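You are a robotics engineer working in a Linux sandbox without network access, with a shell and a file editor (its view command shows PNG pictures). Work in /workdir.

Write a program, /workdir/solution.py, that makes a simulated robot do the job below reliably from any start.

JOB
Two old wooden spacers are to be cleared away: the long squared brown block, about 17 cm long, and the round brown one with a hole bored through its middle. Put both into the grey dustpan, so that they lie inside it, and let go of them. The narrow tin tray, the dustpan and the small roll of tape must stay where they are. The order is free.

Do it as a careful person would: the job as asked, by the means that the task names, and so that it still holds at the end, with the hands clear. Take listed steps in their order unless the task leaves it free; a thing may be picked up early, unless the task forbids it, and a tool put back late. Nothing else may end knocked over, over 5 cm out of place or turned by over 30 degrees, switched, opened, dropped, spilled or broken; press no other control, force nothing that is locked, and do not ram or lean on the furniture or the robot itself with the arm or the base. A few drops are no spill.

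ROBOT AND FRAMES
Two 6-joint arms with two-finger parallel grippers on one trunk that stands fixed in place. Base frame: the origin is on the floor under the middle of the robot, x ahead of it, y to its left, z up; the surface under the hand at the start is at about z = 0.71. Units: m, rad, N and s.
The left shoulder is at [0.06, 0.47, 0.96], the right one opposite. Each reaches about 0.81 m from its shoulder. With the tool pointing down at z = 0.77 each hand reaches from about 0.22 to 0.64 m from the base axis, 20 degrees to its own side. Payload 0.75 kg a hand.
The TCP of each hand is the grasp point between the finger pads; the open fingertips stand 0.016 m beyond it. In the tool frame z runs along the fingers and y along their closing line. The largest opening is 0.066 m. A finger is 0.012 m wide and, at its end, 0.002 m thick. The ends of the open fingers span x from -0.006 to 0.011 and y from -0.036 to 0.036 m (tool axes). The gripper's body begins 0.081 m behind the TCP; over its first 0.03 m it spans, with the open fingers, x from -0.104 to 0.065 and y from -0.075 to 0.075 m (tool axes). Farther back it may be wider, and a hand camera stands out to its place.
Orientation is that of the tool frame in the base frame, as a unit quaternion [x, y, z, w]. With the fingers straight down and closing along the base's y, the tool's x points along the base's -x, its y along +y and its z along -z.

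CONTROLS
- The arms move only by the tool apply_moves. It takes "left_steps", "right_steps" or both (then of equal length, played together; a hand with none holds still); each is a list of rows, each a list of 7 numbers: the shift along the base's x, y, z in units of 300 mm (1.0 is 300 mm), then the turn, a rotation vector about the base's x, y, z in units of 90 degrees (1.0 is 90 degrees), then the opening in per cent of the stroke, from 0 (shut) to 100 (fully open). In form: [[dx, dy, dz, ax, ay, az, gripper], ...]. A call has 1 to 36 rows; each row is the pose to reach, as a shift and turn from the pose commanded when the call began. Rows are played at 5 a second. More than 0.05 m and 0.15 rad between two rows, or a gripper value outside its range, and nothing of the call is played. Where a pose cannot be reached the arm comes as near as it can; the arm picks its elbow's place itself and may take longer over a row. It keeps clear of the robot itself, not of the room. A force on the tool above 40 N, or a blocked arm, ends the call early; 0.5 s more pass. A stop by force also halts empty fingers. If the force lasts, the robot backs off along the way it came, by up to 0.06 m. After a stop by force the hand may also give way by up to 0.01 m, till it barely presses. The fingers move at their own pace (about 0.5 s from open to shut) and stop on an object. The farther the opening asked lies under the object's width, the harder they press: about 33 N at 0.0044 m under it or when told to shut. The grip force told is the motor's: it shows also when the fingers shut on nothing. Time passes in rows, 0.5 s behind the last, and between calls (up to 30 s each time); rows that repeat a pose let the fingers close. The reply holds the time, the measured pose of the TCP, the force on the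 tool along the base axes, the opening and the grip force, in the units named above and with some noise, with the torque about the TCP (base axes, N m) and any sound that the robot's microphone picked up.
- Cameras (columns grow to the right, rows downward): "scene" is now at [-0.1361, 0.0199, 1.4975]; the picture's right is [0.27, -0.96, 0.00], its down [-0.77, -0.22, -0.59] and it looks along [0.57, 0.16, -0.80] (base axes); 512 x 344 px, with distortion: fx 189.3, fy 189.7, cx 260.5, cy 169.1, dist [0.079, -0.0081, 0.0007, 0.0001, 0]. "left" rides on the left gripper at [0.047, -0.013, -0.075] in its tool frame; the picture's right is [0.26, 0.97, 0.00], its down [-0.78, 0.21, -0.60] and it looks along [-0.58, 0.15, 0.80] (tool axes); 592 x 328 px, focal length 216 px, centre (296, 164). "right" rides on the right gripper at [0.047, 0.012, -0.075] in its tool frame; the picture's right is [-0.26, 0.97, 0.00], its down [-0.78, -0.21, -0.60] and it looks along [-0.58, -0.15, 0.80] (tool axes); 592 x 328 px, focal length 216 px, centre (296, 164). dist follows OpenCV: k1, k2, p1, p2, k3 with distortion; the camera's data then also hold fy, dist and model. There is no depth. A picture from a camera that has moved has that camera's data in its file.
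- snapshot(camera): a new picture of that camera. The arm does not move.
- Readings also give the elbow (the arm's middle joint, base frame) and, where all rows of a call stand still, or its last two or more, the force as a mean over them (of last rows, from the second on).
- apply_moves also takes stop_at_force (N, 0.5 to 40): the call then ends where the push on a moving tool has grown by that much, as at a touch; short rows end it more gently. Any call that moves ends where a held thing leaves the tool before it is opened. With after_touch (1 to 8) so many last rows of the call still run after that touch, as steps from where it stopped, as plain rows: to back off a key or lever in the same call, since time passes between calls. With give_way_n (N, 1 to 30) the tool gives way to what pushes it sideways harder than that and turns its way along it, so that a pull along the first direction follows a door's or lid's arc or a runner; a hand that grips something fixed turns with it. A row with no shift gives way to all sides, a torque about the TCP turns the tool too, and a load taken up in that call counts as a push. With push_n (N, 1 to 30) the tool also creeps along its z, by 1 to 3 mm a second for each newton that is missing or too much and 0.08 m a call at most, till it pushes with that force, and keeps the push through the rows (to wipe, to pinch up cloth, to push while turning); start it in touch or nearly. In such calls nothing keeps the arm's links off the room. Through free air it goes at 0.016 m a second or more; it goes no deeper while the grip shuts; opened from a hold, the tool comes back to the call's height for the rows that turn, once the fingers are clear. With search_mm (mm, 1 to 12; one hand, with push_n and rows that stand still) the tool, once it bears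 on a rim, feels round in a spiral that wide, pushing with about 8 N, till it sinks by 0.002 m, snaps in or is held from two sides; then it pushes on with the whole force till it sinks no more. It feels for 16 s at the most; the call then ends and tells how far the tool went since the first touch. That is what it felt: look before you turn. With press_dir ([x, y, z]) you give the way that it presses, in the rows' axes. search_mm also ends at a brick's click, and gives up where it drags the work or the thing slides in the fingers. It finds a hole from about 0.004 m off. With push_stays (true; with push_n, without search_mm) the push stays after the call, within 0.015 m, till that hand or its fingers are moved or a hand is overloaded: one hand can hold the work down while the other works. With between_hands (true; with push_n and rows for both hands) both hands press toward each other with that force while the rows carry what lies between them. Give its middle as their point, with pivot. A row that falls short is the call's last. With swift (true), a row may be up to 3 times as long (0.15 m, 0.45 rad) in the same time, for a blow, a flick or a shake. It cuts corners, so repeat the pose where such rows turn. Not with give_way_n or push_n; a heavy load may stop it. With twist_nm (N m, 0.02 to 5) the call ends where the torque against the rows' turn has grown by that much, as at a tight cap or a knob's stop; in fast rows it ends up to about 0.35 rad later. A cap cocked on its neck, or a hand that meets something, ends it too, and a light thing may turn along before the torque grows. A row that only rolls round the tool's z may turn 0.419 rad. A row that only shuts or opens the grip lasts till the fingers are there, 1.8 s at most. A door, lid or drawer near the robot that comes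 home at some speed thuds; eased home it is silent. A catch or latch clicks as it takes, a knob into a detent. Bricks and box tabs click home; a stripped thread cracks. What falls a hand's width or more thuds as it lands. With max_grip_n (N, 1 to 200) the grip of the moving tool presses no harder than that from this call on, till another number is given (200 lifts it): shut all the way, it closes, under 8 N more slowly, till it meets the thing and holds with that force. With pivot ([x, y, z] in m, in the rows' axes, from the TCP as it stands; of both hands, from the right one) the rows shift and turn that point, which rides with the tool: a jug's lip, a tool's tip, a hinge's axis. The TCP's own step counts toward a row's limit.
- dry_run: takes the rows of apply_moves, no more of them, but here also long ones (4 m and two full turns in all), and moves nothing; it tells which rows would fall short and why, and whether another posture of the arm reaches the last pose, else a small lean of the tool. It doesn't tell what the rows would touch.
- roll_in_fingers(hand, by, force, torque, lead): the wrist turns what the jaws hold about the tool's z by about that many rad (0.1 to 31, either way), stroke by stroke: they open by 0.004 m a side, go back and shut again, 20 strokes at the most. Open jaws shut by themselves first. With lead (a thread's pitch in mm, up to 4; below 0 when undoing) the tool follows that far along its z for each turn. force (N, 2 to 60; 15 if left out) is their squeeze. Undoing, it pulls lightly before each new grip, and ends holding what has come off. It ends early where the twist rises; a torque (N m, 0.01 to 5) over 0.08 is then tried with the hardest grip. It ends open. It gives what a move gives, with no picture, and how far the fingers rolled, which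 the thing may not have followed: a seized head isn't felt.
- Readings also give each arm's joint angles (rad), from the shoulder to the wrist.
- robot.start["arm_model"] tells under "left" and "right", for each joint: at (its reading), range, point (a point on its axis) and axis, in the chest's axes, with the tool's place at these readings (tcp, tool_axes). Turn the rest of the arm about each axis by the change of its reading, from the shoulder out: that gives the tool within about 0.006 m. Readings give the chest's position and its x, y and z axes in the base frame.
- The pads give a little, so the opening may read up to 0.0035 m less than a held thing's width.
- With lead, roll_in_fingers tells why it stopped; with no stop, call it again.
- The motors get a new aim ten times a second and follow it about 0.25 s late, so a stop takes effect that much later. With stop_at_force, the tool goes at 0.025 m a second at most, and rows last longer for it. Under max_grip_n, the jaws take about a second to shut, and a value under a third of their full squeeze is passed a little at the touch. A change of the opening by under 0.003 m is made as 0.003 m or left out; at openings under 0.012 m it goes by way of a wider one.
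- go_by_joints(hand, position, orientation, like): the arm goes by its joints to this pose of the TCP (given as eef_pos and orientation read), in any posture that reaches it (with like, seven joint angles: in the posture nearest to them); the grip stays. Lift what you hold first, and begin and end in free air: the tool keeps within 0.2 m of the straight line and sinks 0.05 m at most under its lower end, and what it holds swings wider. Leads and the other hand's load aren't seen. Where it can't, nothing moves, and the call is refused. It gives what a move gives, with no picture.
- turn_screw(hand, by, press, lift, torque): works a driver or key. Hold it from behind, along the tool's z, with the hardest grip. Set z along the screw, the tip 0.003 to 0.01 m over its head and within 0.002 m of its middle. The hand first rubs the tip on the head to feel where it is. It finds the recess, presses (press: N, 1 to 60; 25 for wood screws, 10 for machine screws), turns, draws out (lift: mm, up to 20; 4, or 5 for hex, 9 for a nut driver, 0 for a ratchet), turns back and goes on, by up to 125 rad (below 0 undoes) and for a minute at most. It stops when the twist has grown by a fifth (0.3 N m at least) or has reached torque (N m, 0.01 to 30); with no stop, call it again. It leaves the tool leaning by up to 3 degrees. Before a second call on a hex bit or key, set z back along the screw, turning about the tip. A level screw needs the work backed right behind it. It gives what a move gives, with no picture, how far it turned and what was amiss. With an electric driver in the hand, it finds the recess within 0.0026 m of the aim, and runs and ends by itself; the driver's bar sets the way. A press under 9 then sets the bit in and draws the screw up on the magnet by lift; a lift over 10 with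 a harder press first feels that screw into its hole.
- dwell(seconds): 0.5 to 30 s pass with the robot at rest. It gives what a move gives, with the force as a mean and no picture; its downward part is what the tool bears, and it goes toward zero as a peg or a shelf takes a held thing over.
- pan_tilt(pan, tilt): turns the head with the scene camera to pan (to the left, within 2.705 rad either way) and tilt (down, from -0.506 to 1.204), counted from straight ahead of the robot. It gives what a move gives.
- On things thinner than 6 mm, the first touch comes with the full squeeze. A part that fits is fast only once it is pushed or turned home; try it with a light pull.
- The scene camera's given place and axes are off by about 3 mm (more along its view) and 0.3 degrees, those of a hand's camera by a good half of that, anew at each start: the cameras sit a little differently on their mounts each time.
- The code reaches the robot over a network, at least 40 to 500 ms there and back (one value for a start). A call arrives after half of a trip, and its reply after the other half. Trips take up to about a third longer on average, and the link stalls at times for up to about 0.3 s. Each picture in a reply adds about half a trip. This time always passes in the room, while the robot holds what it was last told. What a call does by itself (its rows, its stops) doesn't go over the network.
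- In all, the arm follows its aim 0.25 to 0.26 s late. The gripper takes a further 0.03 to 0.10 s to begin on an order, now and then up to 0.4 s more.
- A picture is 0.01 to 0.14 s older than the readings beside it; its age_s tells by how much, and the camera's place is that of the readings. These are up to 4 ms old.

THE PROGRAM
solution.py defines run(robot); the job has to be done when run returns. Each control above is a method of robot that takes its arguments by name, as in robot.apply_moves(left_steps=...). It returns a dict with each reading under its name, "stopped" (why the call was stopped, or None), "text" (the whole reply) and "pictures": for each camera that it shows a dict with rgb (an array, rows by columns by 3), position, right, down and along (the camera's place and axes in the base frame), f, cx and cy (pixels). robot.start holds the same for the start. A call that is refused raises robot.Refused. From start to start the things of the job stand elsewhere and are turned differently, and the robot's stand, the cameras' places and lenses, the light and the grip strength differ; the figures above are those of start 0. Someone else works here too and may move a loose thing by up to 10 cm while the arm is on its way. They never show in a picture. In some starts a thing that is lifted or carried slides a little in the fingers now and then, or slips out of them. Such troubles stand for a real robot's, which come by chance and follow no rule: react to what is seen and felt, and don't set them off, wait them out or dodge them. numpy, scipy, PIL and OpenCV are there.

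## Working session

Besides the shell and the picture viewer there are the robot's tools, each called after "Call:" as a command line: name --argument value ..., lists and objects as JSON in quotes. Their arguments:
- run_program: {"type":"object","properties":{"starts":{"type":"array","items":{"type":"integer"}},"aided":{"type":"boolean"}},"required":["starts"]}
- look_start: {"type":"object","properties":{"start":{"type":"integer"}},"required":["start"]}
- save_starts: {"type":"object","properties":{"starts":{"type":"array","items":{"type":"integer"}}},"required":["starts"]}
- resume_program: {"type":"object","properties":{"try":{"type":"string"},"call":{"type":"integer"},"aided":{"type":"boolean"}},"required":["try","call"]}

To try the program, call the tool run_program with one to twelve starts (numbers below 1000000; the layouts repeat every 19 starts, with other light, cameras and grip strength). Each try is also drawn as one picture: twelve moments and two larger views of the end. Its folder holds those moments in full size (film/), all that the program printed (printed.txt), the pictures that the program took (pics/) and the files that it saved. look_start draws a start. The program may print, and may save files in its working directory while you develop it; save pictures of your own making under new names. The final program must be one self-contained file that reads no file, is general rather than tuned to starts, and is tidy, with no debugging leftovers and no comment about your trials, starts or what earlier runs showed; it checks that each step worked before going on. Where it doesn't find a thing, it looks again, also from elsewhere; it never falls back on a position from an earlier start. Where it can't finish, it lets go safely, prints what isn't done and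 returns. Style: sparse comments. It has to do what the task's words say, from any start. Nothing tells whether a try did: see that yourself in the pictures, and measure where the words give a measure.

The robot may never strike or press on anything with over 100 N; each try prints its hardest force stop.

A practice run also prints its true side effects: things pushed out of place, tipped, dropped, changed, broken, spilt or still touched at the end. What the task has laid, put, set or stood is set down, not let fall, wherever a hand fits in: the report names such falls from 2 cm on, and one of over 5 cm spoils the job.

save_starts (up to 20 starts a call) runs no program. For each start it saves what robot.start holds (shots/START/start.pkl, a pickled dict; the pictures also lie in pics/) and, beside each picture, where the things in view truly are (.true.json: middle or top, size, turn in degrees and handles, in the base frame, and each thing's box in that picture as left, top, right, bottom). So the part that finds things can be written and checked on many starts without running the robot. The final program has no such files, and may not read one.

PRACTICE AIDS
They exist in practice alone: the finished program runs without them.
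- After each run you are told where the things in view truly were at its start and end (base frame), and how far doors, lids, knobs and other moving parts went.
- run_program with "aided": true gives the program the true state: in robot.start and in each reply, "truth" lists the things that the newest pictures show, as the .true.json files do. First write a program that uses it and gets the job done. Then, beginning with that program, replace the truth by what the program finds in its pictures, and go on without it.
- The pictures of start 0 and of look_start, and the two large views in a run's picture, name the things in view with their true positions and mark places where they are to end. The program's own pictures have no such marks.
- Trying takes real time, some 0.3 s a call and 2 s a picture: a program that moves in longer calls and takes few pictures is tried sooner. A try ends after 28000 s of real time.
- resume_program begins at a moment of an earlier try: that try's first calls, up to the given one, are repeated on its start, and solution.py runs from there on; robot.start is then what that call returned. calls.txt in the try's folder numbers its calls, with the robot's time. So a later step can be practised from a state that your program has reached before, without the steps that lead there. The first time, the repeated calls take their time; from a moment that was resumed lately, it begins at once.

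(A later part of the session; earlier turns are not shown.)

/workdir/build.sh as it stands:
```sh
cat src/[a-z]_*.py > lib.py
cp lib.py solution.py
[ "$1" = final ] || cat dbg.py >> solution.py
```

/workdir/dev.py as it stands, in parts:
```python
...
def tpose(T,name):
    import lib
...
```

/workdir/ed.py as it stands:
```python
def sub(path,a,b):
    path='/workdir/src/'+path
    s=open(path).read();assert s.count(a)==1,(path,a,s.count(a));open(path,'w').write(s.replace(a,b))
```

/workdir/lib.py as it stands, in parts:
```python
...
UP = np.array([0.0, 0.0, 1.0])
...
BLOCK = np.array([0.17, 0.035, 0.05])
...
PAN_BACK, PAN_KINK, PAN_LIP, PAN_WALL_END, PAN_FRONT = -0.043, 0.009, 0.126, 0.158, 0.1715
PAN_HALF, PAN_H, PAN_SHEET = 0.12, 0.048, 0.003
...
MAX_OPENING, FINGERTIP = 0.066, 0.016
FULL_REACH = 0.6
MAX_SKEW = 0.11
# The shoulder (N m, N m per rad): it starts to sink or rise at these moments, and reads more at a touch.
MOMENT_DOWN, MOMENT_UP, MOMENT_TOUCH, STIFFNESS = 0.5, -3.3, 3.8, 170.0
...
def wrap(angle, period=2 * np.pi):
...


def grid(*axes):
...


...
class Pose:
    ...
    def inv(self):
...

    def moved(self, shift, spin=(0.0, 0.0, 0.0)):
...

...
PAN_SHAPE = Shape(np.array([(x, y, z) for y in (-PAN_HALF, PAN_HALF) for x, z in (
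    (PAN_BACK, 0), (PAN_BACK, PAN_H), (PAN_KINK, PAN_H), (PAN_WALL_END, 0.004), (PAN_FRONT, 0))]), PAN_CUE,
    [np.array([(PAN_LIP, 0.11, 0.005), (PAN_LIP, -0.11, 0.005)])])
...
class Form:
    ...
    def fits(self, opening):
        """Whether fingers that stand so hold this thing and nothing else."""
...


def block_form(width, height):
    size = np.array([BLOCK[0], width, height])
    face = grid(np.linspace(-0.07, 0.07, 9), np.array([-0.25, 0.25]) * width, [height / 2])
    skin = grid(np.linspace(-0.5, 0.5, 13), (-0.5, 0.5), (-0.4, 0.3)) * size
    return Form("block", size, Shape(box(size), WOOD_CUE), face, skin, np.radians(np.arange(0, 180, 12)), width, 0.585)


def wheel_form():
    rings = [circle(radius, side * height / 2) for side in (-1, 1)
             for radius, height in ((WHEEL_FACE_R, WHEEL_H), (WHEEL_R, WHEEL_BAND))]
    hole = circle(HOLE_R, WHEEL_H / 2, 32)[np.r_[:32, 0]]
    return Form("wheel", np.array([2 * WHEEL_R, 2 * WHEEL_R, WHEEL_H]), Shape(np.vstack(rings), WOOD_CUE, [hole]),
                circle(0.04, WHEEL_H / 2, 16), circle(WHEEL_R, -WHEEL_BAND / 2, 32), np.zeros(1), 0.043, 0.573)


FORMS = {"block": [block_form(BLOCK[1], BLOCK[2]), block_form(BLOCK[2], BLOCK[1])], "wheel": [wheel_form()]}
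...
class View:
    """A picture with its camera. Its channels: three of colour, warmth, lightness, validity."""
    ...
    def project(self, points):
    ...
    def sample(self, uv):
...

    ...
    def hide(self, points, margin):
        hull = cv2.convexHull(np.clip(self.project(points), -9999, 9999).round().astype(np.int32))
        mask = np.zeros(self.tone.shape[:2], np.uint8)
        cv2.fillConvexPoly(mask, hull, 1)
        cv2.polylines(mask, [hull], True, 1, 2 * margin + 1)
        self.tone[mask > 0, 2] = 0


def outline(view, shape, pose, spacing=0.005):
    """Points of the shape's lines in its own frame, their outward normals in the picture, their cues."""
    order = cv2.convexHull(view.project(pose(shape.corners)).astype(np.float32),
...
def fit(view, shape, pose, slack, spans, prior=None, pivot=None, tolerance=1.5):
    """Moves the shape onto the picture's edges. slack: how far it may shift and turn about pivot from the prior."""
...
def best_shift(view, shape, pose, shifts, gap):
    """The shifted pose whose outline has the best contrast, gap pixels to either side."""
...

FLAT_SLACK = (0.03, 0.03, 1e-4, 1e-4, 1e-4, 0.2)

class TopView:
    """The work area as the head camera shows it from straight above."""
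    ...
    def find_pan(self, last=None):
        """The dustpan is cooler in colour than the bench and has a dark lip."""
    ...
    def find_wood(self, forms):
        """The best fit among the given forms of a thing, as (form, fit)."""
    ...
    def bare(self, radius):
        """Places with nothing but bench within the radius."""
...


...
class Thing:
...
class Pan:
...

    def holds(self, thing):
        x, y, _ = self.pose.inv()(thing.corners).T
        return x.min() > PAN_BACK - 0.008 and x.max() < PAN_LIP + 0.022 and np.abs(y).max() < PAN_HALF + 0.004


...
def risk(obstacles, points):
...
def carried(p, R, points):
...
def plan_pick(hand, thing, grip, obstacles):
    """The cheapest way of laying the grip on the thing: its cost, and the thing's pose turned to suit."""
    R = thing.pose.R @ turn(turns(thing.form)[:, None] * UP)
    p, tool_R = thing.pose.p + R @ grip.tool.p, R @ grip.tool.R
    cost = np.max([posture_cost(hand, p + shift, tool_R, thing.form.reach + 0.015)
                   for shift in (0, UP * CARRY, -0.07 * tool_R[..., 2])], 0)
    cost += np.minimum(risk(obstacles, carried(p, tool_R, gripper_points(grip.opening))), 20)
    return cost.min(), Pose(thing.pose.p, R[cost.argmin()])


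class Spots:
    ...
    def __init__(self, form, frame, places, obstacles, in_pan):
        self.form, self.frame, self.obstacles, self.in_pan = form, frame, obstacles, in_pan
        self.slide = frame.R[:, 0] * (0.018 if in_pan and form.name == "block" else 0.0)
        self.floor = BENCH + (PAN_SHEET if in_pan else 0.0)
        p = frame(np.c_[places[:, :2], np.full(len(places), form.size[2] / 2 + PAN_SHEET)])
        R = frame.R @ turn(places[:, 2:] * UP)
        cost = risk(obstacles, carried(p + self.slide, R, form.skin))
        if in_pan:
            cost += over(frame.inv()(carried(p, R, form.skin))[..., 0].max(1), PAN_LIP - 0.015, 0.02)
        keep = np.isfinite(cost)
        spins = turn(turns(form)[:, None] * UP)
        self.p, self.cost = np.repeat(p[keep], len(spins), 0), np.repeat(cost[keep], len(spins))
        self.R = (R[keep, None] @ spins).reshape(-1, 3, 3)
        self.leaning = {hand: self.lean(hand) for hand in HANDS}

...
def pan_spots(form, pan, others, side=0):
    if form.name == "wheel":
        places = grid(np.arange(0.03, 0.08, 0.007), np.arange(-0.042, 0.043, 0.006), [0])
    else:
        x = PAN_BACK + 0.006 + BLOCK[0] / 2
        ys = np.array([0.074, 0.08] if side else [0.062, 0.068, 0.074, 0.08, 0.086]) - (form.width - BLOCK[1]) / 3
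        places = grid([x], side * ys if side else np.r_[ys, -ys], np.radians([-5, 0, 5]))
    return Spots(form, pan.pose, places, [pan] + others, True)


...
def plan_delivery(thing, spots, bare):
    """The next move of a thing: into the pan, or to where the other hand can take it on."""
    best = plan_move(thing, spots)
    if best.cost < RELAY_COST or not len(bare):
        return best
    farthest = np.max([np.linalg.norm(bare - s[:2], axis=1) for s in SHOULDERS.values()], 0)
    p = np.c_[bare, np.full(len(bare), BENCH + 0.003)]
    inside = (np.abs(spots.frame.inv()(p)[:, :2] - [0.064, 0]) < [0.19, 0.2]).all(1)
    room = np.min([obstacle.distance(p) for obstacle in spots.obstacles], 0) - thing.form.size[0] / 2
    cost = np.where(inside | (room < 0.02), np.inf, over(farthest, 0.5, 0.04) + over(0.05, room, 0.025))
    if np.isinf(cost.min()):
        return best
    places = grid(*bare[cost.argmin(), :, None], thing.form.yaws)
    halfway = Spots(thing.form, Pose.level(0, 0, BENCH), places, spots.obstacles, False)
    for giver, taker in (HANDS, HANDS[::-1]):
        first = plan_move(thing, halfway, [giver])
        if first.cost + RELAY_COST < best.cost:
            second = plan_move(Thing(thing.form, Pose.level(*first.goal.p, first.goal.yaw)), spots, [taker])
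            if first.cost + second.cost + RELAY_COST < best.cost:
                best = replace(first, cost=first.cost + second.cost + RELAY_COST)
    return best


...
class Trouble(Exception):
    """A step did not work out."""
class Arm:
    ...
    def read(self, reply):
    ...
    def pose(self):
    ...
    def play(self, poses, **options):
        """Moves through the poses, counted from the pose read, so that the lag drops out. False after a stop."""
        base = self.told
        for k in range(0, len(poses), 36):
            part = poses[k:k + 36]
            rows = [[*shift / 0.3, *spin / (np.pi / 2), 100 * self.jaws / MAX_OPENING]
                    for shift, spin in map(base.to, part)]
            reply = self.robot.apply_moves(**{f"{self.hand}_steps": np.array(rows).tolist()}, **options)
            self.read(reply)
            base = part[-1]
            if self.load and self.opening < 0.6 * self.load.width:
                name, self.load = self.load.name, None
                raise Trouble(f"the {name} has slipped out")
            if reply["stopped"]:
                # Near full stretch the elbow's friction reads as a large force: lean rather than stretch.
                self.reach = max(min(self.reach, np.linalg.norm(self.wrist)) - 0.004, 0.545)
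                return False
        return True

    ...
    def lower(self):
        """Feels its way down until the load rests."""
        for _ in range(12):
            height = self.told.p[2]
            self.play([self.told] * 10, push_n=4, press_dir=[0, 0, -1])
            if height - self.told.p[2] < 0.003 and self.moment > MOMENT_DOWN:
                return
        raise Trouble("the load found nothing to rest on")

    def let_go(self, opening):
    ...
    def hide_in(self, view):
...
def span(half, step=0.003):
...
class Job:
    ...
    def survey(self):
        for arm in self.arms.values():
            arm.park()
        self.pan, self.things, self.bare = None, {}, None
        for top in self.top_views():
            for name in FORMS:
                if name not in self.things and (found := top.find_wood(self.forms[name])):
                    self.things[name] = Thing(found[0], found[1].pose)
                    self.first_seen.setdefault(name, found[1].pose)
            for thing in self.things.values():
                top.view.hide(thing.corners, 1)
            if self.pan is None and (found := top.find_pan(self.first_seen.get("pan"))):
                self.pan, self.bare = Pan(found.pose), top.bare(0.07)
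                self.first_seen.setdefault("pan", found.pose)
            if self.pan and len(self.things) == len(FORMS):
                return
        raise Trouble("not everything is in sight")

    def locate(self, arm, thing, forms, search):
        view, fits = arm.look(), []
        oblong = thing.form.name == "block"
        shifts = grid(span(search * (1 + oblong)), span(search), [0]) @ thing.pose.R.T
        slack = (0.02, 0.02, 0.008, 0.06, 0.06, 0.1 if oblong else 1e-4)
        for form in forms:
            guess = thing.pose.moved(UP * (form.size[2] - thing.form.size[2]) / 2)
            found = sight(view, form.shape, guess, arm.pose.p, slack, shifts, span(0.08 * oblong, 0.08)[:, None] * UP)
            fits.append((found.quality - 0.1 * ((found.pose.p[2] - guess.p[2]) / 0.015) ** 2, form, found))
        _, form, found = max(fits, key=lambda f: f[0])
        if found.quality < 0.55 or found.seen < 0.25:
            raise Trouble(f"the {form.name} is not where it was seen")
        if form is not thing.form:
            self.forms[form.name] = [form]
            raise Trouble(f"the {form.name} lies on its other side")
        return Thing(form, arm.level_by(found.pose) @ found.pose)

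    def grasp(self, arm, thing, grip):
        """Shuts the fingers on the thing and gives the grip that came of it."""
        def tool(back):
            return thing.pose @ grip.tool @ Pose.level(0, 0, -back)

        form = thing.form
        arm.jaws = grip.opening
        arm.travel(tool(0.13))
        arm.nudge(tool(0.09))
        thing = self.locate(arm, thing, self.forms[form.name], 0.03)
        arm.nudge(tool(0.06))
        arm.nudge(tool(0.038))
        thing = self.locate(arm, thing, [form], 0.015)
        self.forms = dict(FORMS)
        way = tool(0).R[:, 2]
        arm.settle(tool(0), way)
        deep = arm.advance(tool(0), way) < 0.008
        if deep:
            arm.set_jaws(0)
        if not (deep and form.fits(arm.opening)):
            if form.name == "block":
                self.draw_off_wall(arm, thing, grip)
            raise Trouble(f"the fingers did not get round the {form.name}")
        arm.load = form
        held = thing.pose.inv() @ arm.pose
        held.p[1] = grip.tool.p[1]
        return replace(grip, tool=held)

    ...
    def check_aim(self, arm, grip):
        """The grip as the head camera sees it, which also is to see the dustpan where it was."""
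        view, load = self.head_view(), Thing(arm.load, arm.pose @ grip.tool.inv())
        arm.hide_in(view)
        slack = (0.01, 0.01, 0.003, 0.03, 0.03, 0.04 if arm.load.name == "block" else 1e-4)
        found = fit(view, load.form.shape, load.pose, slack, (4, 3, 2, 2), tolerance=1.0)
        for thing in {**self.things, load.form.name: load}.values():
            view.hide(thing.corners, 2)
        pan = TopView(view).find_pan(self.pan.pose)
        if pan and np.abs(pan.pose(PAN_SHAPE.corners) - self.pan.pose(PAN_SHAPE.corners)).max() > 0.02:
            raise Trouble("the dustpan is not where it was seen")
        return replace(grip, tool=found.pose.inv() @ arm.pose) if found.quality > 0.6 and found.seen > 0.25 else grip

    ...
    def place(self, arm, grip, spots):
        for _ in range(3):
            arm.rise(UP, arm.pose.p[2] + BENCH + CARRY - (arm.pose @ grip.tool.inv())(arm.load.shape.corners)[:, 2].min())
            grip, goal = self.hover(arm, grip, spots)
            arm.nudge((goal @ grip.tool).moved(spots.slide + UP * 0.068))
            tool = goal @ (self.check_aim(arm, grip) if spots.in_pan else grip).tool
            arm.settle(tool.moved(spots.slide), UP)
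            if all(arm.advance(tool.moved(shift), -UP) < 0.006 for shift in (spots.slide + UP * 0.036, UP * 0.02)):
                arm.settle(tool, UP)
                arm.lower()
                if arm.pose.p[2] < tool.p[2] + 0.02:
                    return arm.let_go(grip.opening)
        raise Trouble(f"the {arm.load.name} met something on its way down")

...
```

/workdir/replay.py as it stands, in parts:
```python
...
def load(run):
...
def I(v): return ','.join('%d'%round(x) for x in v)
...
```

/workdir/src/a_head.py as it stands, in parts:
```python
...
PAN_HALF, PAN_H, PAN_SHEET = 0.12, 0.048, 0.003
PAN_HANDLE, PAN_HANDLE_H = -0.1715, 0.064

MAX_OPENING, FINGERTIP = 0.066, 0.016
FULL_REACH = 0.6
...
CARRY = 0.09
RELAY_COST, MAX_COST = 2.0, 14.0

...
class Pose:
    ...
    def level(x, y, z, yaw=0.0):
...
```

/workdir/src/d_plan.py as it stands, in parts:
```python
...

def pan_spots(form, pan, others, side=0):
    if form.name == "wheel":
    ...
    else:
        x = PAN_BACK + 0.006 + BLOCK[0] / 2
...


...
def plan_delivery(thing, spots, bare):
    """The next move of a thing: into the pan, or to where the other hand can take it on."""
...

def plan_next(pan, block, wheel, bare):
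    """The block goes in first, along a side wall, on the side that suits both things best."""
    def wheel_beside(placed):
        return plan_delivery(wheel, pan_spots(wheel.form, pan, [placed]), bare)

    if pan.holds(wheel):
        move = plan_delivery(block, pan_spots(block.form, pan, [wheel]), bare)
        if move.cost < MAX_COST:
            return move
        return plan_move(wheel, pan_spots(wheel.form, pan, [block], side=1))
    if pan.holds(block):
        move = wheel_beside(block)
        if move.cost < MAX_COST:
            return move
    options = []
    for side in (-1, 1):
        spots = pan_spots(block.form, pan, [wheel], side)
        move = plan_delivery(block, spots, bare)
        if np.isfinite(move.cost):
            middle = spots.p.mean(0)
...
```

View /workdir/pics/a.png

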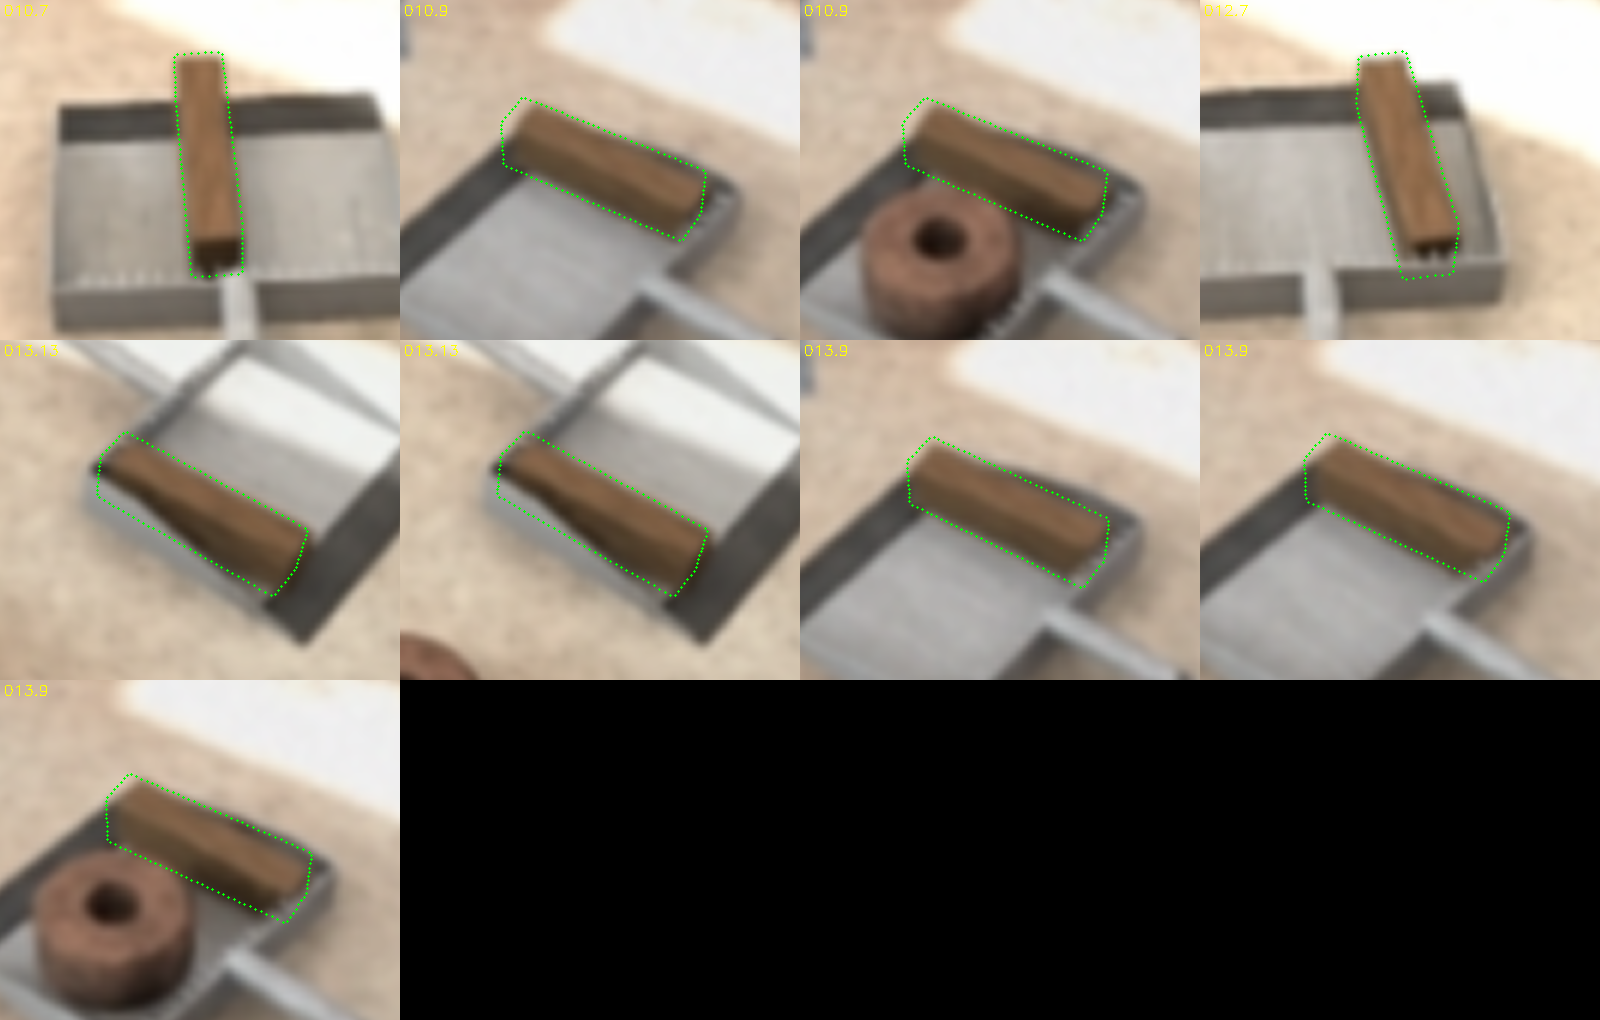

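```bash
cd /workdir && python3 - <<'E'
from ed import sub
sub('a_head.py','FULL_REACH = 0.6\n','FULL_REACH = 0.584\n')
sub('b_vision.py','width, 0.585)','width, 0.58)')
sub('b_vision.py','0.043, 0.573)','0.043, 0.572)')
sub('d_plan.py','thing.form.reach + 0.015)','FULL_REACH)')
sub('d_plan.py','(0.018 if in_pan and','(0.026 if in_pan and')
sub('d_plan.py','x = PAN_BACK + 0.006 + BLOCK[0] / 2','x = PAN_BACK + PAN_SHEET + BLOCK[0] / 2')
sub('d_plan.py','''        cost = risk(obstacles, carried(p + self.slide, R, form.skin))
''','''        cost = risk(obstacles, carried(p + self.slide, R, form.skin))
''')
sub('d_plan.py','''    def holds(self, thing):
''','''    def covers(self, point):
        return (np.abs(self.pose.inv()(point)[..., :2] - [(PAN_BACK + PAN_FRONT) / 2, 0])
                - [(PAN_FRONT - PAN_BACK) / 2, PAN_HALF]).max(-1)

    def hide_near_walls(self, view):
        corners, eye = PAN_SHAPE.corners, self.pose.inv()(view.eye)
        for outward, at in (([-1, 0, 0], -PAN_BACK), ([0, 1, 0], PAN_HALF), ([0, -1, 0], PAN_HALF)):
            if eye @ outward > at:
                view.hide(self.pose(corners[np.isclose(corners @ outward, at)]), 0)

    def holds(self, thing):
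''')
sub('d_plan.py','x.max() < PAN_LIP + 0.022','x.max() < PAN_LIP + 0.027')
sub('d_plan.py','''    inside = (np.abs(spots.frame.inv()(p)[:, :2] - [0.064, 0]) < [0.19, 0.2]).all(1)
''','''    inside = Pan(spots.frame).covers(p) < 0.08
''')
sub('d_plan.py','''    def covers(self, point):
''','''    def outside(self, point):
        """How far a point is beyond the dustpan's outline, seen from above."""
''')
sub('d_plan.py','.covers(p)','.outside(p)')
sub('e_move.py','- 0.004, 0.545)','- 0.012, 0.545)')
sub('e_move.py','''        for _ in range(12):
            height = self.told.p[2]
            self.play([self.told] * 10, push_n=4, press_dir=[0, 0, -1])
            if height - self.told.p[2] < 0.003 and self.moment > MOMENT_DOWN:
                return
''','''        for _ in range(12):
            height, taut = self.told.p[2], self.moment > MOMENT_DOWN
            self.play([self.told] * 10, push_n=4, press_dir=[0, 0, -1])
            if taut and height - self.told.p[2] < 0.003:
                return
''')
sub('f_job.py','''            for thing in self.things.values():
                top.view.hide(thing.corners, 1)
            if self.pan is None and (found := top.find_pan(self.first_seen.get("pan"))):
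                self.pan, self.bare = Pan(found.pose), top.bare(0.07)
                self.first_seen.setdefault("pan", found.pose)
            if self.pan and len(self.things) == len(FORMS):
                return
        raise Trouble("not everything is in sight")
''','''            for thing in self.things.values():
                top.view.hide(thing.corners, 1)
            if self.pan is None and (found := top.find_pan(self.first_seen.get("pan"))):
                self.pan, self.bare = Pan(found.pose), top.bare(0.07)
                self.first_seen.setdefault("pan", found.pose)
            if self.pan and len(self.things) == len(FORMS):
                return self.refit_in_pan(top.view)
        raise Trouble("not everything is in sight")

    def refit_in_pan(self, view):
        view.unhide()
        self.pan.hide_near_walls(view)
        for thing in self.things.values():
            if self.pan.outside(thing.pose.p) < 0:
                start = thing.pose.moved(UP * PAN_SHEET)
                thing.pose = fit(view, thing.form.shape, start, FLAT_SLACK, (3, 2, 2), tolerance=1.0).pose
''')
sub('b_vision.py','''        self.tone[mask > 0, 2] = 0
''','''        self.tone[mask > 0, 2] = 0

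    def unhide(self):
        self.tone[..., 2] = 1
''')
sub('f_job.py','''        arm.hide_in(view)
        slack = (0.01, 0.01, 0.003, 0.03, 0.03, 0.04 if arm.load.name == "block" else 1e-4)
        found = fit(view, load.form.shape, load.pose, slack, (4, 3, 2, 2), tolerance=1.0)
        for thing in {**self.things, load.form.name: load}.values():
            view.hide(thing.corners, 2)
''','''        for name, thing in self.things.items():
            if name != load.form.name:
                view.hide(thing.corners, 1)
        _, start = best_shift(view, load.form.shape, load.pose, grid(span(0.021), span(0.021), [0]), 1.5)
        slack = (0.012, 0.012, 0.002, 0.03, 0.03, 0.04 if load.form.name == "block" else 1e-4)
        found = fit(view, load.form.shape, start, slack, (3, 2, 2, 2), prior=load.pose, tolerance=1.0)
        arm.hide_in(view)
        view.hide(load.corners, 2)
''')
sub('f_job.py','if found.quality > 0.6 and found.seen > 0.25 else grip','if found.quality > 0.35 else grip')
sub('f_job.py','        arm.load = form\n','        arm.load, arm.reach = form, form.reach\n')
sub('f_job.py','''                if arm.pose.p[2] < tool.p[2] + 0.02:
                    return arm.let_go(grip.opening)
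''','''                if arm.pose.p[2] < tool.p[2] + 0.015:
                    arm.load = None
                    return
''')
sub('f_job.py','''            fits.append((found.quality - 0.1 * ((found.pose.p[2] - guess.p[2]) / 0.015) ** 2, form, found))
''','''            found.quality *= evenness(view, form, found.pose)
            fits.append((found.quality - 0.1 * ((found.pose.p[2] - guess.p[2]) / 0.015) ** 2 + 0.1 * (form is thing.form),
                         form, found))
''')
sub('b_vision.py','''FLAT_SLACK =''','''def evenness(view, form, pose):
    """The share of what lies just inside the outline that is as warm in colour as the top."""
    points, normals, _ = outline(view, replace(form.shape, lines=[]), pose)
    top, rim = view.at(pose(form.face)), view.sample(view.project(pose(points)) - 5 * normals)
    top, rim = (data[data[:, 5] > 0.99, 3] for data in (top, rim))
    return np.mean(rim > np.median(top) - 0.35) if len(top) and len(rim) else 0.0


FLAT_SLACK =''')
E
sh build.sh; cat > t14.py <<'E'
from replay import *
from lib import *
C=pickle.load(open('s1.pkl','rb'));out=[];E=[]
for run,i,pic,T in C[::2]:
    tp=tpose(T,'pan');tb=tpose(T,'block');l=tp.inv()@tb
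    if not(abs(l.p[0]-.05)<.04 and abs(l.p[1])<.12 and l.p[2]<.035): continue
    top=TopView(View(pic));job=Job.__new__(Job);job.things={}
    for n in FORMS: form,f=top.find_wood(FORMS[n]);job.things[n]=Thing(form,f.pose)
    for t in job.things.values(): top.view.hide(t.corners,1)
    p=top.find_pan(tp).pose;job.pan=Pan(p);job.refit_in_pan(top.view);f=job.things['block'];e=(p.inv()@f.pose).p-l.p;ey=np.degrees(wrap(f.pose.yaw-p.yaw-l.yaw,np.pi))
    ew=(p.inv()@job.things['wheel'].pose).p-(tp.inv()@tpose(T,'wheel')).p
    print(run,i,'true',I(l.p*1000),'err',I(e*1000),'yaw %.0f'%(ey),'wheel',I(ew*1000));E.append(e*1000)
print(np.mean(E,0),np.std(E,0))
E
python3 t14.py; python3 t4.py | cut -c1-170 | awk '{split($4,a,"="); if (a[2]>6 || $2=="NONE") print}'
```

```text
010.0 134 true 54,84,30 err -6,4,0 yaw -0 wheel 4,2,2
010.1 64 true 61,75,31 err -6,0,-1 yaw -0 wheel 1,1,2
010.1 106 true 61,75,31 err -6,0,-1 yaw -0 wheel 1,0,2
010.3 38 true 43,70,30 err 1,1,0 yaw -2 wheel 0,3,2
010.4 60 true 57,-74,31 err 2,0,-1 yaw 2 wheel 1,-1,2
010.5 73 true 48,-78,30 err -1,-1,0 yaw -1 wheel 0,-1,1
010.6 44 true 73,102,31 err 7,1,-1 yaw -0 wheel 3,2,2
010.7 69 true 74,14,31 err 3,-1,-1 yaw 0 wheel -4,-1,2
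010.8 38 true 58,72,31 err 4,-2,-1 yaw -1 wheel -2,0,2
010.8 78 true 62,78,31 err -1,1,-1 yaw -1 wheel -2,-1,-1
010.9 96 true 58,-75,31 err 1,-6,-1 yaw 3 wheel 1,0,1
012.0 37 true 51,73,30 err -3,1,0 yaw -1 wheel 4,2,2
012.0 102 true 53,74,30 err -4,-2,0 yaw 0 wheel 1,-3,1
012.1 37 true 52,72,30 err -3,0,0 yaw -1 wheel 1,0,2
012.1 65 true 52,72,30 err -3,-1,0 yaw -1 wheel 1,0,2
012.14 71 true 47,61,30 err -1,1,0 yaw 4 wheel 1,-2,1
012.2 39 true 48,66,30 err -2,2,0 yaw 1 wheel 2,4,2
012.7 74 true 50,-76,30 err 0,-1,0 yaw -0 wheel -7,-4,2
012.7 120 true 51,-75,30 err 2,0,0 yaw -1 wheel 0,0,1
012.8 45 true 58,69,31 err 5,-2,-1 yaw -2 wheel -1,0,2
013.10 69 true 49,66,30 err -1,-1,0 yaw -2 wheel 1,-2,1
013.11 107 true 55,68,30 err 0,-1,0 yaw -3 wheel 3,-2,2
013.12 90 true 48,72,30 err -2,2,0 yaw 1 wheel 2,0,1
013.13 37 true 50,-83,30 err -7,-2,0 yaw 1 wheel 3,-1,2
013.13 82 true 50,-83,30 err -7,-2,0 yaw 1 wheel 2,-1,2
013.15 79 true 50,70,30 err 1,-1,0 yaw -2 wheel 1,1,2
013.16 66 true 52,63,30 err 3,-2,0 yaw -1 wheel 1,-1,1
013.17 39 true 51,76,30 err -3,-1,0 yaw -1 wheel 3,3,2
013.17 89 true 52,77,30 err -4,-3,0 yaw -1 wheel 1,-2,1
013.4 38 true 43,-81,30 err 0,-1,0 yaw 1 wheel 1,-2,2
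013.4 81 true 43,-81,30 err 0,1,0 yaw 0 wheel -1,0,1
013.5 38 true 50,-67,30 err 0,0,0 yaw -1 wheel -1,-3,2
013.6 71 true 56,76,30 err -5,2,0 yaw 1 wheel 2,2,1
013.9 36 true 53,-73,30 err 3,-3,0 yaw 0 wheel -4,0,2
013.9 115 true 48,-77,30 err 3,-8,0 yaw 6 wheel 2,0,1
[-0.8 -0.8 -0.3] [3.5 2.2 0.4]
3 wheel l c=6.6 tilt 24 off [0.005 0.04 ] lean 8 reach 0.380>0.561 bend 0.7>0.7 roll 2.1>-0.7 at [ 0.065 -0.024] 1.9s
6 block r c=9.5 tilt 10 off [-0.021  0.   ] lean 12 reach 0.432>0.578 bend 0.6>0.9 roll 0.6>1.1 at [0.045 0.08 ] 1.0s
7 block r c=7.5 tilt -30 off [-0.008  0.   ] lean 8 reach 0.494>0.531 bend 1.4>0.5 roll 0.2>-2.0 at [ 0.045 -0.074] 2.5s
8 block r c=6.7 tilt -20 off [0.001 0.   ] lean 8 reach 0.418>0.529 bend 1.0>0.5 roll 0.2>2.7 at [0.045 0.074] 1.3s
9 block r c=12.0 tilt -30 off [0.002 0.   ] lean 12 reach 0.516>0.552 bend 1.4>0.4 roll 0.2>2.6 at [ 0.045 -0.074] 1.6s
14 wheel l c=13.1 tilt 24 off [0.005 0.04 ] lean 16 reach 0.477>0.568 bend 0.7>0.5 roll 1.4>0.1 at [0.03  0.018] 2.1s
15 block r c=7.1 tilt -30 off [-0.018  0.   ] lean 8 reach 0.477>0.533 bend 1.3>0.6 roll 0.1>1.9 at [0.045 0.074] 1.3s
15 wheel l c=10.5 tilt 0 off [0.   0.04] lean 0 reach 0.384>0.497 bend 0.7>1.0 roll 1.2>-1.0 at RELAY [0.31 0.  ] 2.0s
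15 wheel r c=8.5 tilt 24 off [ 0.005 -0.04 ] lean 12 reach 0.503>0.561 bend 0.7>0.5 roll -1.1>-0.0 at [ 0.037 -0.018] 3.4s
16 block r c=13.1 tilt 30 off [-0.002  0.   ] lean 8 reach 0.382>0.551 bend 0.3>0.4 roll 1.6>0.1 at [0.045 0.074] 1.2s
```

```bash
cd /workdir && python3 - <<'E'
from ed import sub
s=open('src/d_plan.py').read()
a=s.index('def plan_next(')
s=s[:a]+'''def plan_next(pan, block, wheel, bare):
    """The block belongs along a side wall and the wheel beside it. By choice the block goes in first."""
    def deliver(thing, others, side=0):
        return plan_delivery(thing, pan_spots(thing.form, pan, others, side), bare)

    options = []
    if pan.holds(block):
        move = deliver(wheel, [block])
        if move.cost < REDO_COST:
            return move
        options.append((move.cost - REDO_COST, move))
    for side in (-1, 1):
        slot = Thing(block.form, pan.pose @ Pose.level(SLOT_X, side * SLOT_Y, block.form.size[2] / 2))
        first, second = deliver(block, [wheel], side), deliver(wheel, [slot] if pan.holds(block) else [slot, block])
        options.append((first.cost + (0 if pan.holds(wheel) else min(second.cost, MAX_COST)), first))
        if not pan.holds(block) and (not pan.holds(wheel) or abs(pan.pose.inv()(wheel.pose.p)[1]) < 0.02):
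            options.append((second.cost + MAX_COST, second))
    return min(options, key=lambda option: option[0])[1]
'''
open('src/d_plan.py','w').write(s)
sub('a_head.py','RELAY_COST, MAX_COST = 2.0, 14.0','RELAY_COST, REDO_COST, MAX_COST = 2.0, 8.0, 25.0')
sub('a_head.py','PAN_HANDLE, PAN_HANDLE_H = -0.1715, 0.064\n','PAN_HANDLE, PAN_HANDLE_H = -0.1715, 0.064\nSLOT_X, SLOT_Y = PAN_BACK + PAN_SHEET + BLOCK[0] / 2, 0.074\n')
sub('d_plan.py','''        x = PAN_BACK + PAN_SHEET + BLOCK[0] / 2
        ys = np.array([0.074, 0.08] if side else [0.062, 0.068, 0.074, 0.08, 0.086]) - (form.width - BLOCK[1]) / 3
        places = grid([x], side * ys if side else np.r_[ys, -ys], np.radians([-5, 0, 5]))
''','''        ys = SLOT_Y + np.array([0.0, 0.006]) - (form.width - BLOCK[1]) / 3
        places = grid([SLOT_X], side * ys, np.radians([-5, 0, 5]))
''')
sub('d_plan.py','def pan_spots(form, pan, others, side=0):','def pan_spots(form, pan, others, side):')
E
sh build.sh;python3 t4.py | cut -c1-170 | awk '{split($4,a,"="); if (a[2]>6 || $2=="NONE") print}'
```

```text
3 wheel l c=6.6 tilt 24 off [0.005 0.04 ] lean 8 reach 0.380>0.561 bend 0.7>0.7 roll 2.1>-0.7 at [ 0.065 -0.024] 2.0s
6 block r c=9.5 tilt 10 off [-0.021  0.   ] lean 12 reach 0.432>0.578 bend 0.6>0.9 roll 0.6>1.1 at [0.045 0.08 ] 1.6s
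7 block r c=7.5 tilt -30 off [-0.008  0.   ] lean 8 reach 0.494>0.531 bend 1.4>0.5 roll 0.2>-2.0 at [ 0.045 -0.074] 2.5s
8 block r c=6.7 tilt -20 off [0.001 0.   ] lean 8 reach 0.418>0.529 bend 1.0>0.5 roll 0.2>2.7 at [0.045 0.074] 1.3s
9 block r c=12.0 tilt -30 off [0.002 0.   ] lean 12 reach 0.516>0.552 bend 1.4>0.4 roll 0.2>2.6 at [ 0.045 -0.074] 1.6s
14 wheel l c=13.1 tilt 24 off [0.005 0.04 ] lean 16 reach 0.477>0.568 bend 0.7>0.5 roll 1.4>0.1 at [0.03  0.018] 4.4s
15 block r c=7.1 tilt -30 off [-0.018  0.   ] lean 8 reach 0.477>0.533 bend 1.3>0.6 roll 0.1>1.9 at [0.045 0.074] 2.2s
15 wheel l c=10.5 tilt 0 off [0.   0.04] lean 0 reach 0.384>0.497 bend 0.7>1.0 roll 1.2>-1.0 at RELAY [0.31 0.  ] 5.2s
15 wheel r c=8.5 tilt 24 off [ 0.005 -0.04 ] lean 12 reach 0.503>0.561 bend 0.7>0.5 roll -1.1>-0.0 at [ 0.037 -0.018] 9.7s
16 block r c=13.1 tilt 30 off [-0.002  0.   ] lean 8 reach 0.382>0.551 bend 0.3>0.4 roll 1.6>0.1 at [0.045 0.074] 1.2s
```

Call:
run_program --starts '[3,9,18,22,25,26,28,33,34,35,47,52]' --aided true

```text
start 3: the program ran to its end; ended at 209 s after 106 calls; force stops 4, the hardest at 40 N; side effects: none; picture: runs/014_start3/film.png
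truly, at the start (base frame, m): wood offcut middle [0.45, -0.392, 0.739], turned -90.0 degrees; dustpan middle [0.479, -0.103, 0.742], turned 90.0 degrees; bored wood wheel middle [0.365, 0.296, 0.74], turned 15.0 degrees; tin spares tray middle [0.45, -0.392, 0.73], turned 0.0 degrees; insulating tape roll middle [0.65, -0.472, 0.718], turned -90.0 degrees
truly, at the end (base frame, m): wood offcut middle [0.408, -0.055, 0.74], turned -6.0 degrees; dustpan middle [0.479, -0.106, 0.742], turned 91.0 degrees; bored wood wheel middle [0.512, -0.053, 0.744], turned 19.0 degrees; tin spares tray middle [0.45, -0.392, 0.73], turned 0.0 degrees
Both lie in the dustpan.
calls 106 cpu 10 t [208.5]

start 9: the program ran to its end; ended at 316 s after 141 calls; force stops 0; side effects: none; picture: runs/014_start9/film.png
truly, at the start (base frame, m): wood offcut middle [0.45, -0.319, 0.739], turned -90.0 degrees; dustpan middle [0.492, -0.011, 0.742], turned 52.0 degrees; bored wood wheel middle [0.34, 0.28, 0.74], turned -179.0 degrees; tin spares tray middle [0.45, -0.319, 0.73], turned 0.0 degrees
truly, at the end (base frame, m): wood offcut middle [0.577, -0.013, 0.74], turned 145.0 degrees; dustpan middle [0.491, -0.011, 0.742], turned 52.0 degrees; bored wood wheel middle [0.492, 0.046, 0.744], turned -98.0 degrees; tin spares tray middle [0.45, -0.319, 0.73], turned 0.0 degrees
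the wheel is not where it was seen
the wheel has slipped out
the wheel has slipped out
the wheel has slipped out
Both lie in the dustpan.
calls 141 cpu 14 t [315.5]

start 18: the program ran to its end; ended at 162 s after 88 calls; force stops 0; side effects: none; picture: runs/014_start18/film.png
truly, at the start (base frame, m): wood offcut middle [0.5, -0.368, 0.739], turned -90.0 degrees; dustpan middle [0.435, -0.064, 0.742], turned -16.0 degrees; bored wood wheel middle [0.352, 0.265, 0.74], turned -5.0 degrees; tin spares tray middle [0.5, -0.368, 0.73], turned 0.0 degrees
truly, at the end (base frame, m): wood offcut middle [0.461, -0.136, 0.74], turned -103.0 degrees; dustpan middle [0.433, -0.063, 0.742], turned -16.0 degrees; bored wood wheel middle [0.482, -0.034, 0.744], turned 100.0 degrees; tin spares tray middle [0.5, -0.368, 0.73], turned 0.0 degrees
the wheel has slipped out
Both lie in the dustpan.
calls 88 cpu 9 t [161.9]

start 22: the program ran to its end; ended at 146 s after 65 calls; force stops 1, the hardest at 40 N; side effects: none; picture: runs/014_start22/film.png
truly, at the start (base frame, m): wood offcut middle [0.45, -0.392, 0.739], turned -90.0 degrees; dustpan middle [0.479, -0.103, 0.742], turned 90.0 degrees; bored wood wheel middle [0.365, 0.296, 0.74], turned 15.0 degrees; tin spares tray middle [0.45, -0.392, 0.73], turned 0.0 degrees
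truly, at the end (base frame, m): wood offcut middle [0.405, -0.055, 0.74], turned -180.0 degrees; dustpan middle [0.479, -0.103, 0.742], turned 90.0 degrees; bored wood wheel middle [0.503, -0.041, 0.744], turned 133.0 degrees; tin spares tray middle [0.45, -0.392, 0.73], turned 0.0 degrees
Both lie in the dustpan.
calls 65 cpu 10 t [145.6]

start 25: the program ran to its end; ended at 122 s after 71 calls; force stops 0; side effects: none; picture: runs/014_start25/film.png
truly, at the start (base frame, m): wood offcut middle [0.5, -0.273, 0.739], turned -90.0 degrees; dustpan middle [0.561, 0.08, 0.742], turned 174.0 degrees; bored wood wheel middle [0.581, 0.349, 0.74], turned -137.0 degrees; tin spares tray middle [0.5, -0.273, 0.73], turned 0.0 degrees
truly, at the end (base frame, m): wood offcut middle [0.507, 0.008, 0.74], turned -98.0 degrees; dustpan middle [0.561, 0.08, 0.742], turned 174.0 degrees; bored wood wheel middle [0.514, 0.115, 0.744], turned -166.0 degrees
Both lie in the dustpan.
calls 71 cpu 6 t [121.8]

start 26: the program ran to its end; ended at 158 s after 70 calls; force stops 1, the hardest at 40 N; side effects: none; picture: runs/014_start26/film.png
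truly, at the start (base frame, m): wood offcut middle [0.45, -0.366, 0.739], turned -90.0 degrees; dustpan middle [0.506, -0.008, 0.742], turned 4.0 degrees; bored wood wheel middle [0.334, 0.313, 0.74], turned 35.0 degrees; tin spares tray middle [0.45, -0.366, 0.73], turned 0.0 degrees
truly, at the end (base frame, m): wood offcut middle [0.562, -0.069, 0.74], turned 95.0 degrees; dustpan middle [0.506, -0.008, 0.742], turned 4.0 degrees; bored wood wheel middle [0.549, 0.023, 0.744], turned 145.0 degrees; tin spares tray middle [0.45, -0.366, 0.73], turned 0.0 degrees
Both lie in the dustpan.
calls 70 cpu 9 t [157.3]

start 28: the program ran to its end; ended at 269 s after 120 calls; force stops 0; side effects: none; picture: runs/014_start28/film.png
truly, at the start (base frame, m): wood offcut middle [0.45, -0.319, 0.739], turned -90.0 degrees; dustpan middle [0.492, -0.011, 0.742], turned 52.0 degrees; bored wood wheel middle [0.34, 0.28, 0.74], turned -179.0 degrees; tin spares tray middle [0.45, -0.319, 0.73], turned 0.0 degrees
truly, at the end (base frame, m): wood offcut middle [0.579, -0.012, 0.74], turned 144.0 degrees; dustpan middle [0.492, -0.011, 0.742], turned 52.0 degrees; bored wood wheel middle [0.495, 0.051, 0.744], turned -51.0 degrees; tin spares tray middle [0.45, -0.319, 0.73], turned 0.0 degrees
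the block has slipped out
the fingers did not get round the block
the wheel is not where it was seen
Both lie in the dustpan.
calls 120 cpu 16 t [267.7]

start 33: the program ran to its end; ended at 140 s after 76 calls; force stops 0; side effects: none; picture: runs/014_start33/film.png
truly, at the start (base frame, m): wood offcut middle [0.5, -0.262, 0.739], turned -90.0 degrees; dustpan middle [0.529, 0.001, 0.742], turned -94.0 degrees; bored wood wheel middle [0.513, 0.283, 0.74], turned -171.0 degrees; tin spares tray middle [0.5, -0.262, 0.73], turned 0.0 degrees
truly, at the end (base frame, m): wood offcut middle [0.448, -0.036, 0.74], turned -5.0 degrees; dustpan middle [0.53, 0.001, 0.742], turned -94.0 degrees; bored wood wheel middle [0.545, -0.04, 0.744], turned -146.0 degrees
the wheel is not where it was seen
Both lie in the dustpan.
calls 76 cpu 14 t [139.8]

start 34: the program ran to its end; ended at 209 s after 101 calls; force stops 0; side effects: none; picture: runs/014_start34/film.png
truly, at the start (base frame, m): wood offcut middle [0.45, -0.41, 0.739], turned -90.0 degrees; dustpan middle [0.581, -0.098, 0.742], turned 84.0 degrees; bored wood wheel middle [0.291, 0.21, 0.74], turned -112.0 degrees; tin spares tray middle [0.45, -0.41, 0.73], turned 0.0 degrees
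truly, at the end (base frame, m): wood offcut middle [0.507, -0.048, 0.74], turned 171.0 degrees; dustpan middle [0.579, -0.101, 0.742], turned 85.0 degrees; bored wood wheel middle [0.6, -0.061, 0.744], turned -70.0 degrees; tin spares tray middle [0.45, -0.41, 0.73], turned 0.0 degrees
Both lie in the dustpan.
calls 101 cpu 19 t [208.7]

start 35: the program ran to its end; ended at 155 s after 71 calls; force stops 0; side effects: none; picture: runs/014_start35/film.png
truly, at the start (base frame, m): wood offcut middle [0.5, -0.296, 0.739], turned -90.0 degrees; dustpan middle [0.476, 0.013, 0.742], turned 58.0 degrees; bored wood wheel middle [0.417, 0.355, 0.74], turned 72.0 degrees; tin spares tray middle [0.5, -0.296, 0.73], turned 0.0 degrees
truly, at the end (base frame, m): wood offcut middle [0.579, 0.018, 0.741], turned -39.0 degrees; dustpan middle [0.476, 0.013, 0.742], turned 58.0 degrees; bored wood wheel middle [0.468, 0.075, 0.744], turned 166.0 degrees
Both lie in the dustpan.
calls 71 cpu 9 t [153.8]

start 47: the program ran to its end; ended at 140 s after 73 calls; force stops 0; side effects: none; picture: runs/014_start47/film.png
truly, at the start (base frame, m): wood offcut middle [0.45, -0.319, 0.739], turned -90.0 degrees; dustpan middle [0.492, -0.011, 0.742], turned 52.0 degrees; bored wood wheel middle [0.34, 0.28, 0.74], turned -179.0 degrees; tin spares tray middle [0.45, -0.319, 0.73], turned 0.0 degrees
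truly, at the end (base frame, m): wood offcut middle [0.58, -0.013, 0.74], turned 145.0 degrees; dustpan middle [0.492, -0.011, 0.742], turned 52.0 degrees; bored wood wheel middle [0.495, 0.048, 0.744], turned -62.0 degrees; tin spares tray middle [0.45, -0.319, 0.73], turned 0.0 degrees
Both lie in the dustpan.
calls 73 cpu 10 t [139.7]

start 52: the program ran to its end; ended at 256 s after 106 calls; force stops 0; side effects: none; picture: runs/014_start52/film.png
truly, at the start (base frame, m): wood offcut middle [0.5, -0.262, 0.739], turned -90.0 degrees; dustpan middle [0.529, 0.001, 0.742], turned -94.0 degrees; bored wood wheel middle [0.513, 0.283, 0.74], turned -171.0 degrees; tin spares tray middle [0.5, -0.262, 0.73], turned 0.0 degrees
truly, at the end (base frame, m): wood offcut middle [0.591, -0.046, 0.74], turned -13.0 degrees; dustpan middle [0.531, 0.004, 0.742], turned -94.0 degrees; bored wood wheel middle [0.49, -0.026, 0.744], turned 139.0 degrees
the wheel has slipped out
the wheel has slipped out
Both lie in the dustpan.
calls 106 cpu 20 t [254.6]
```

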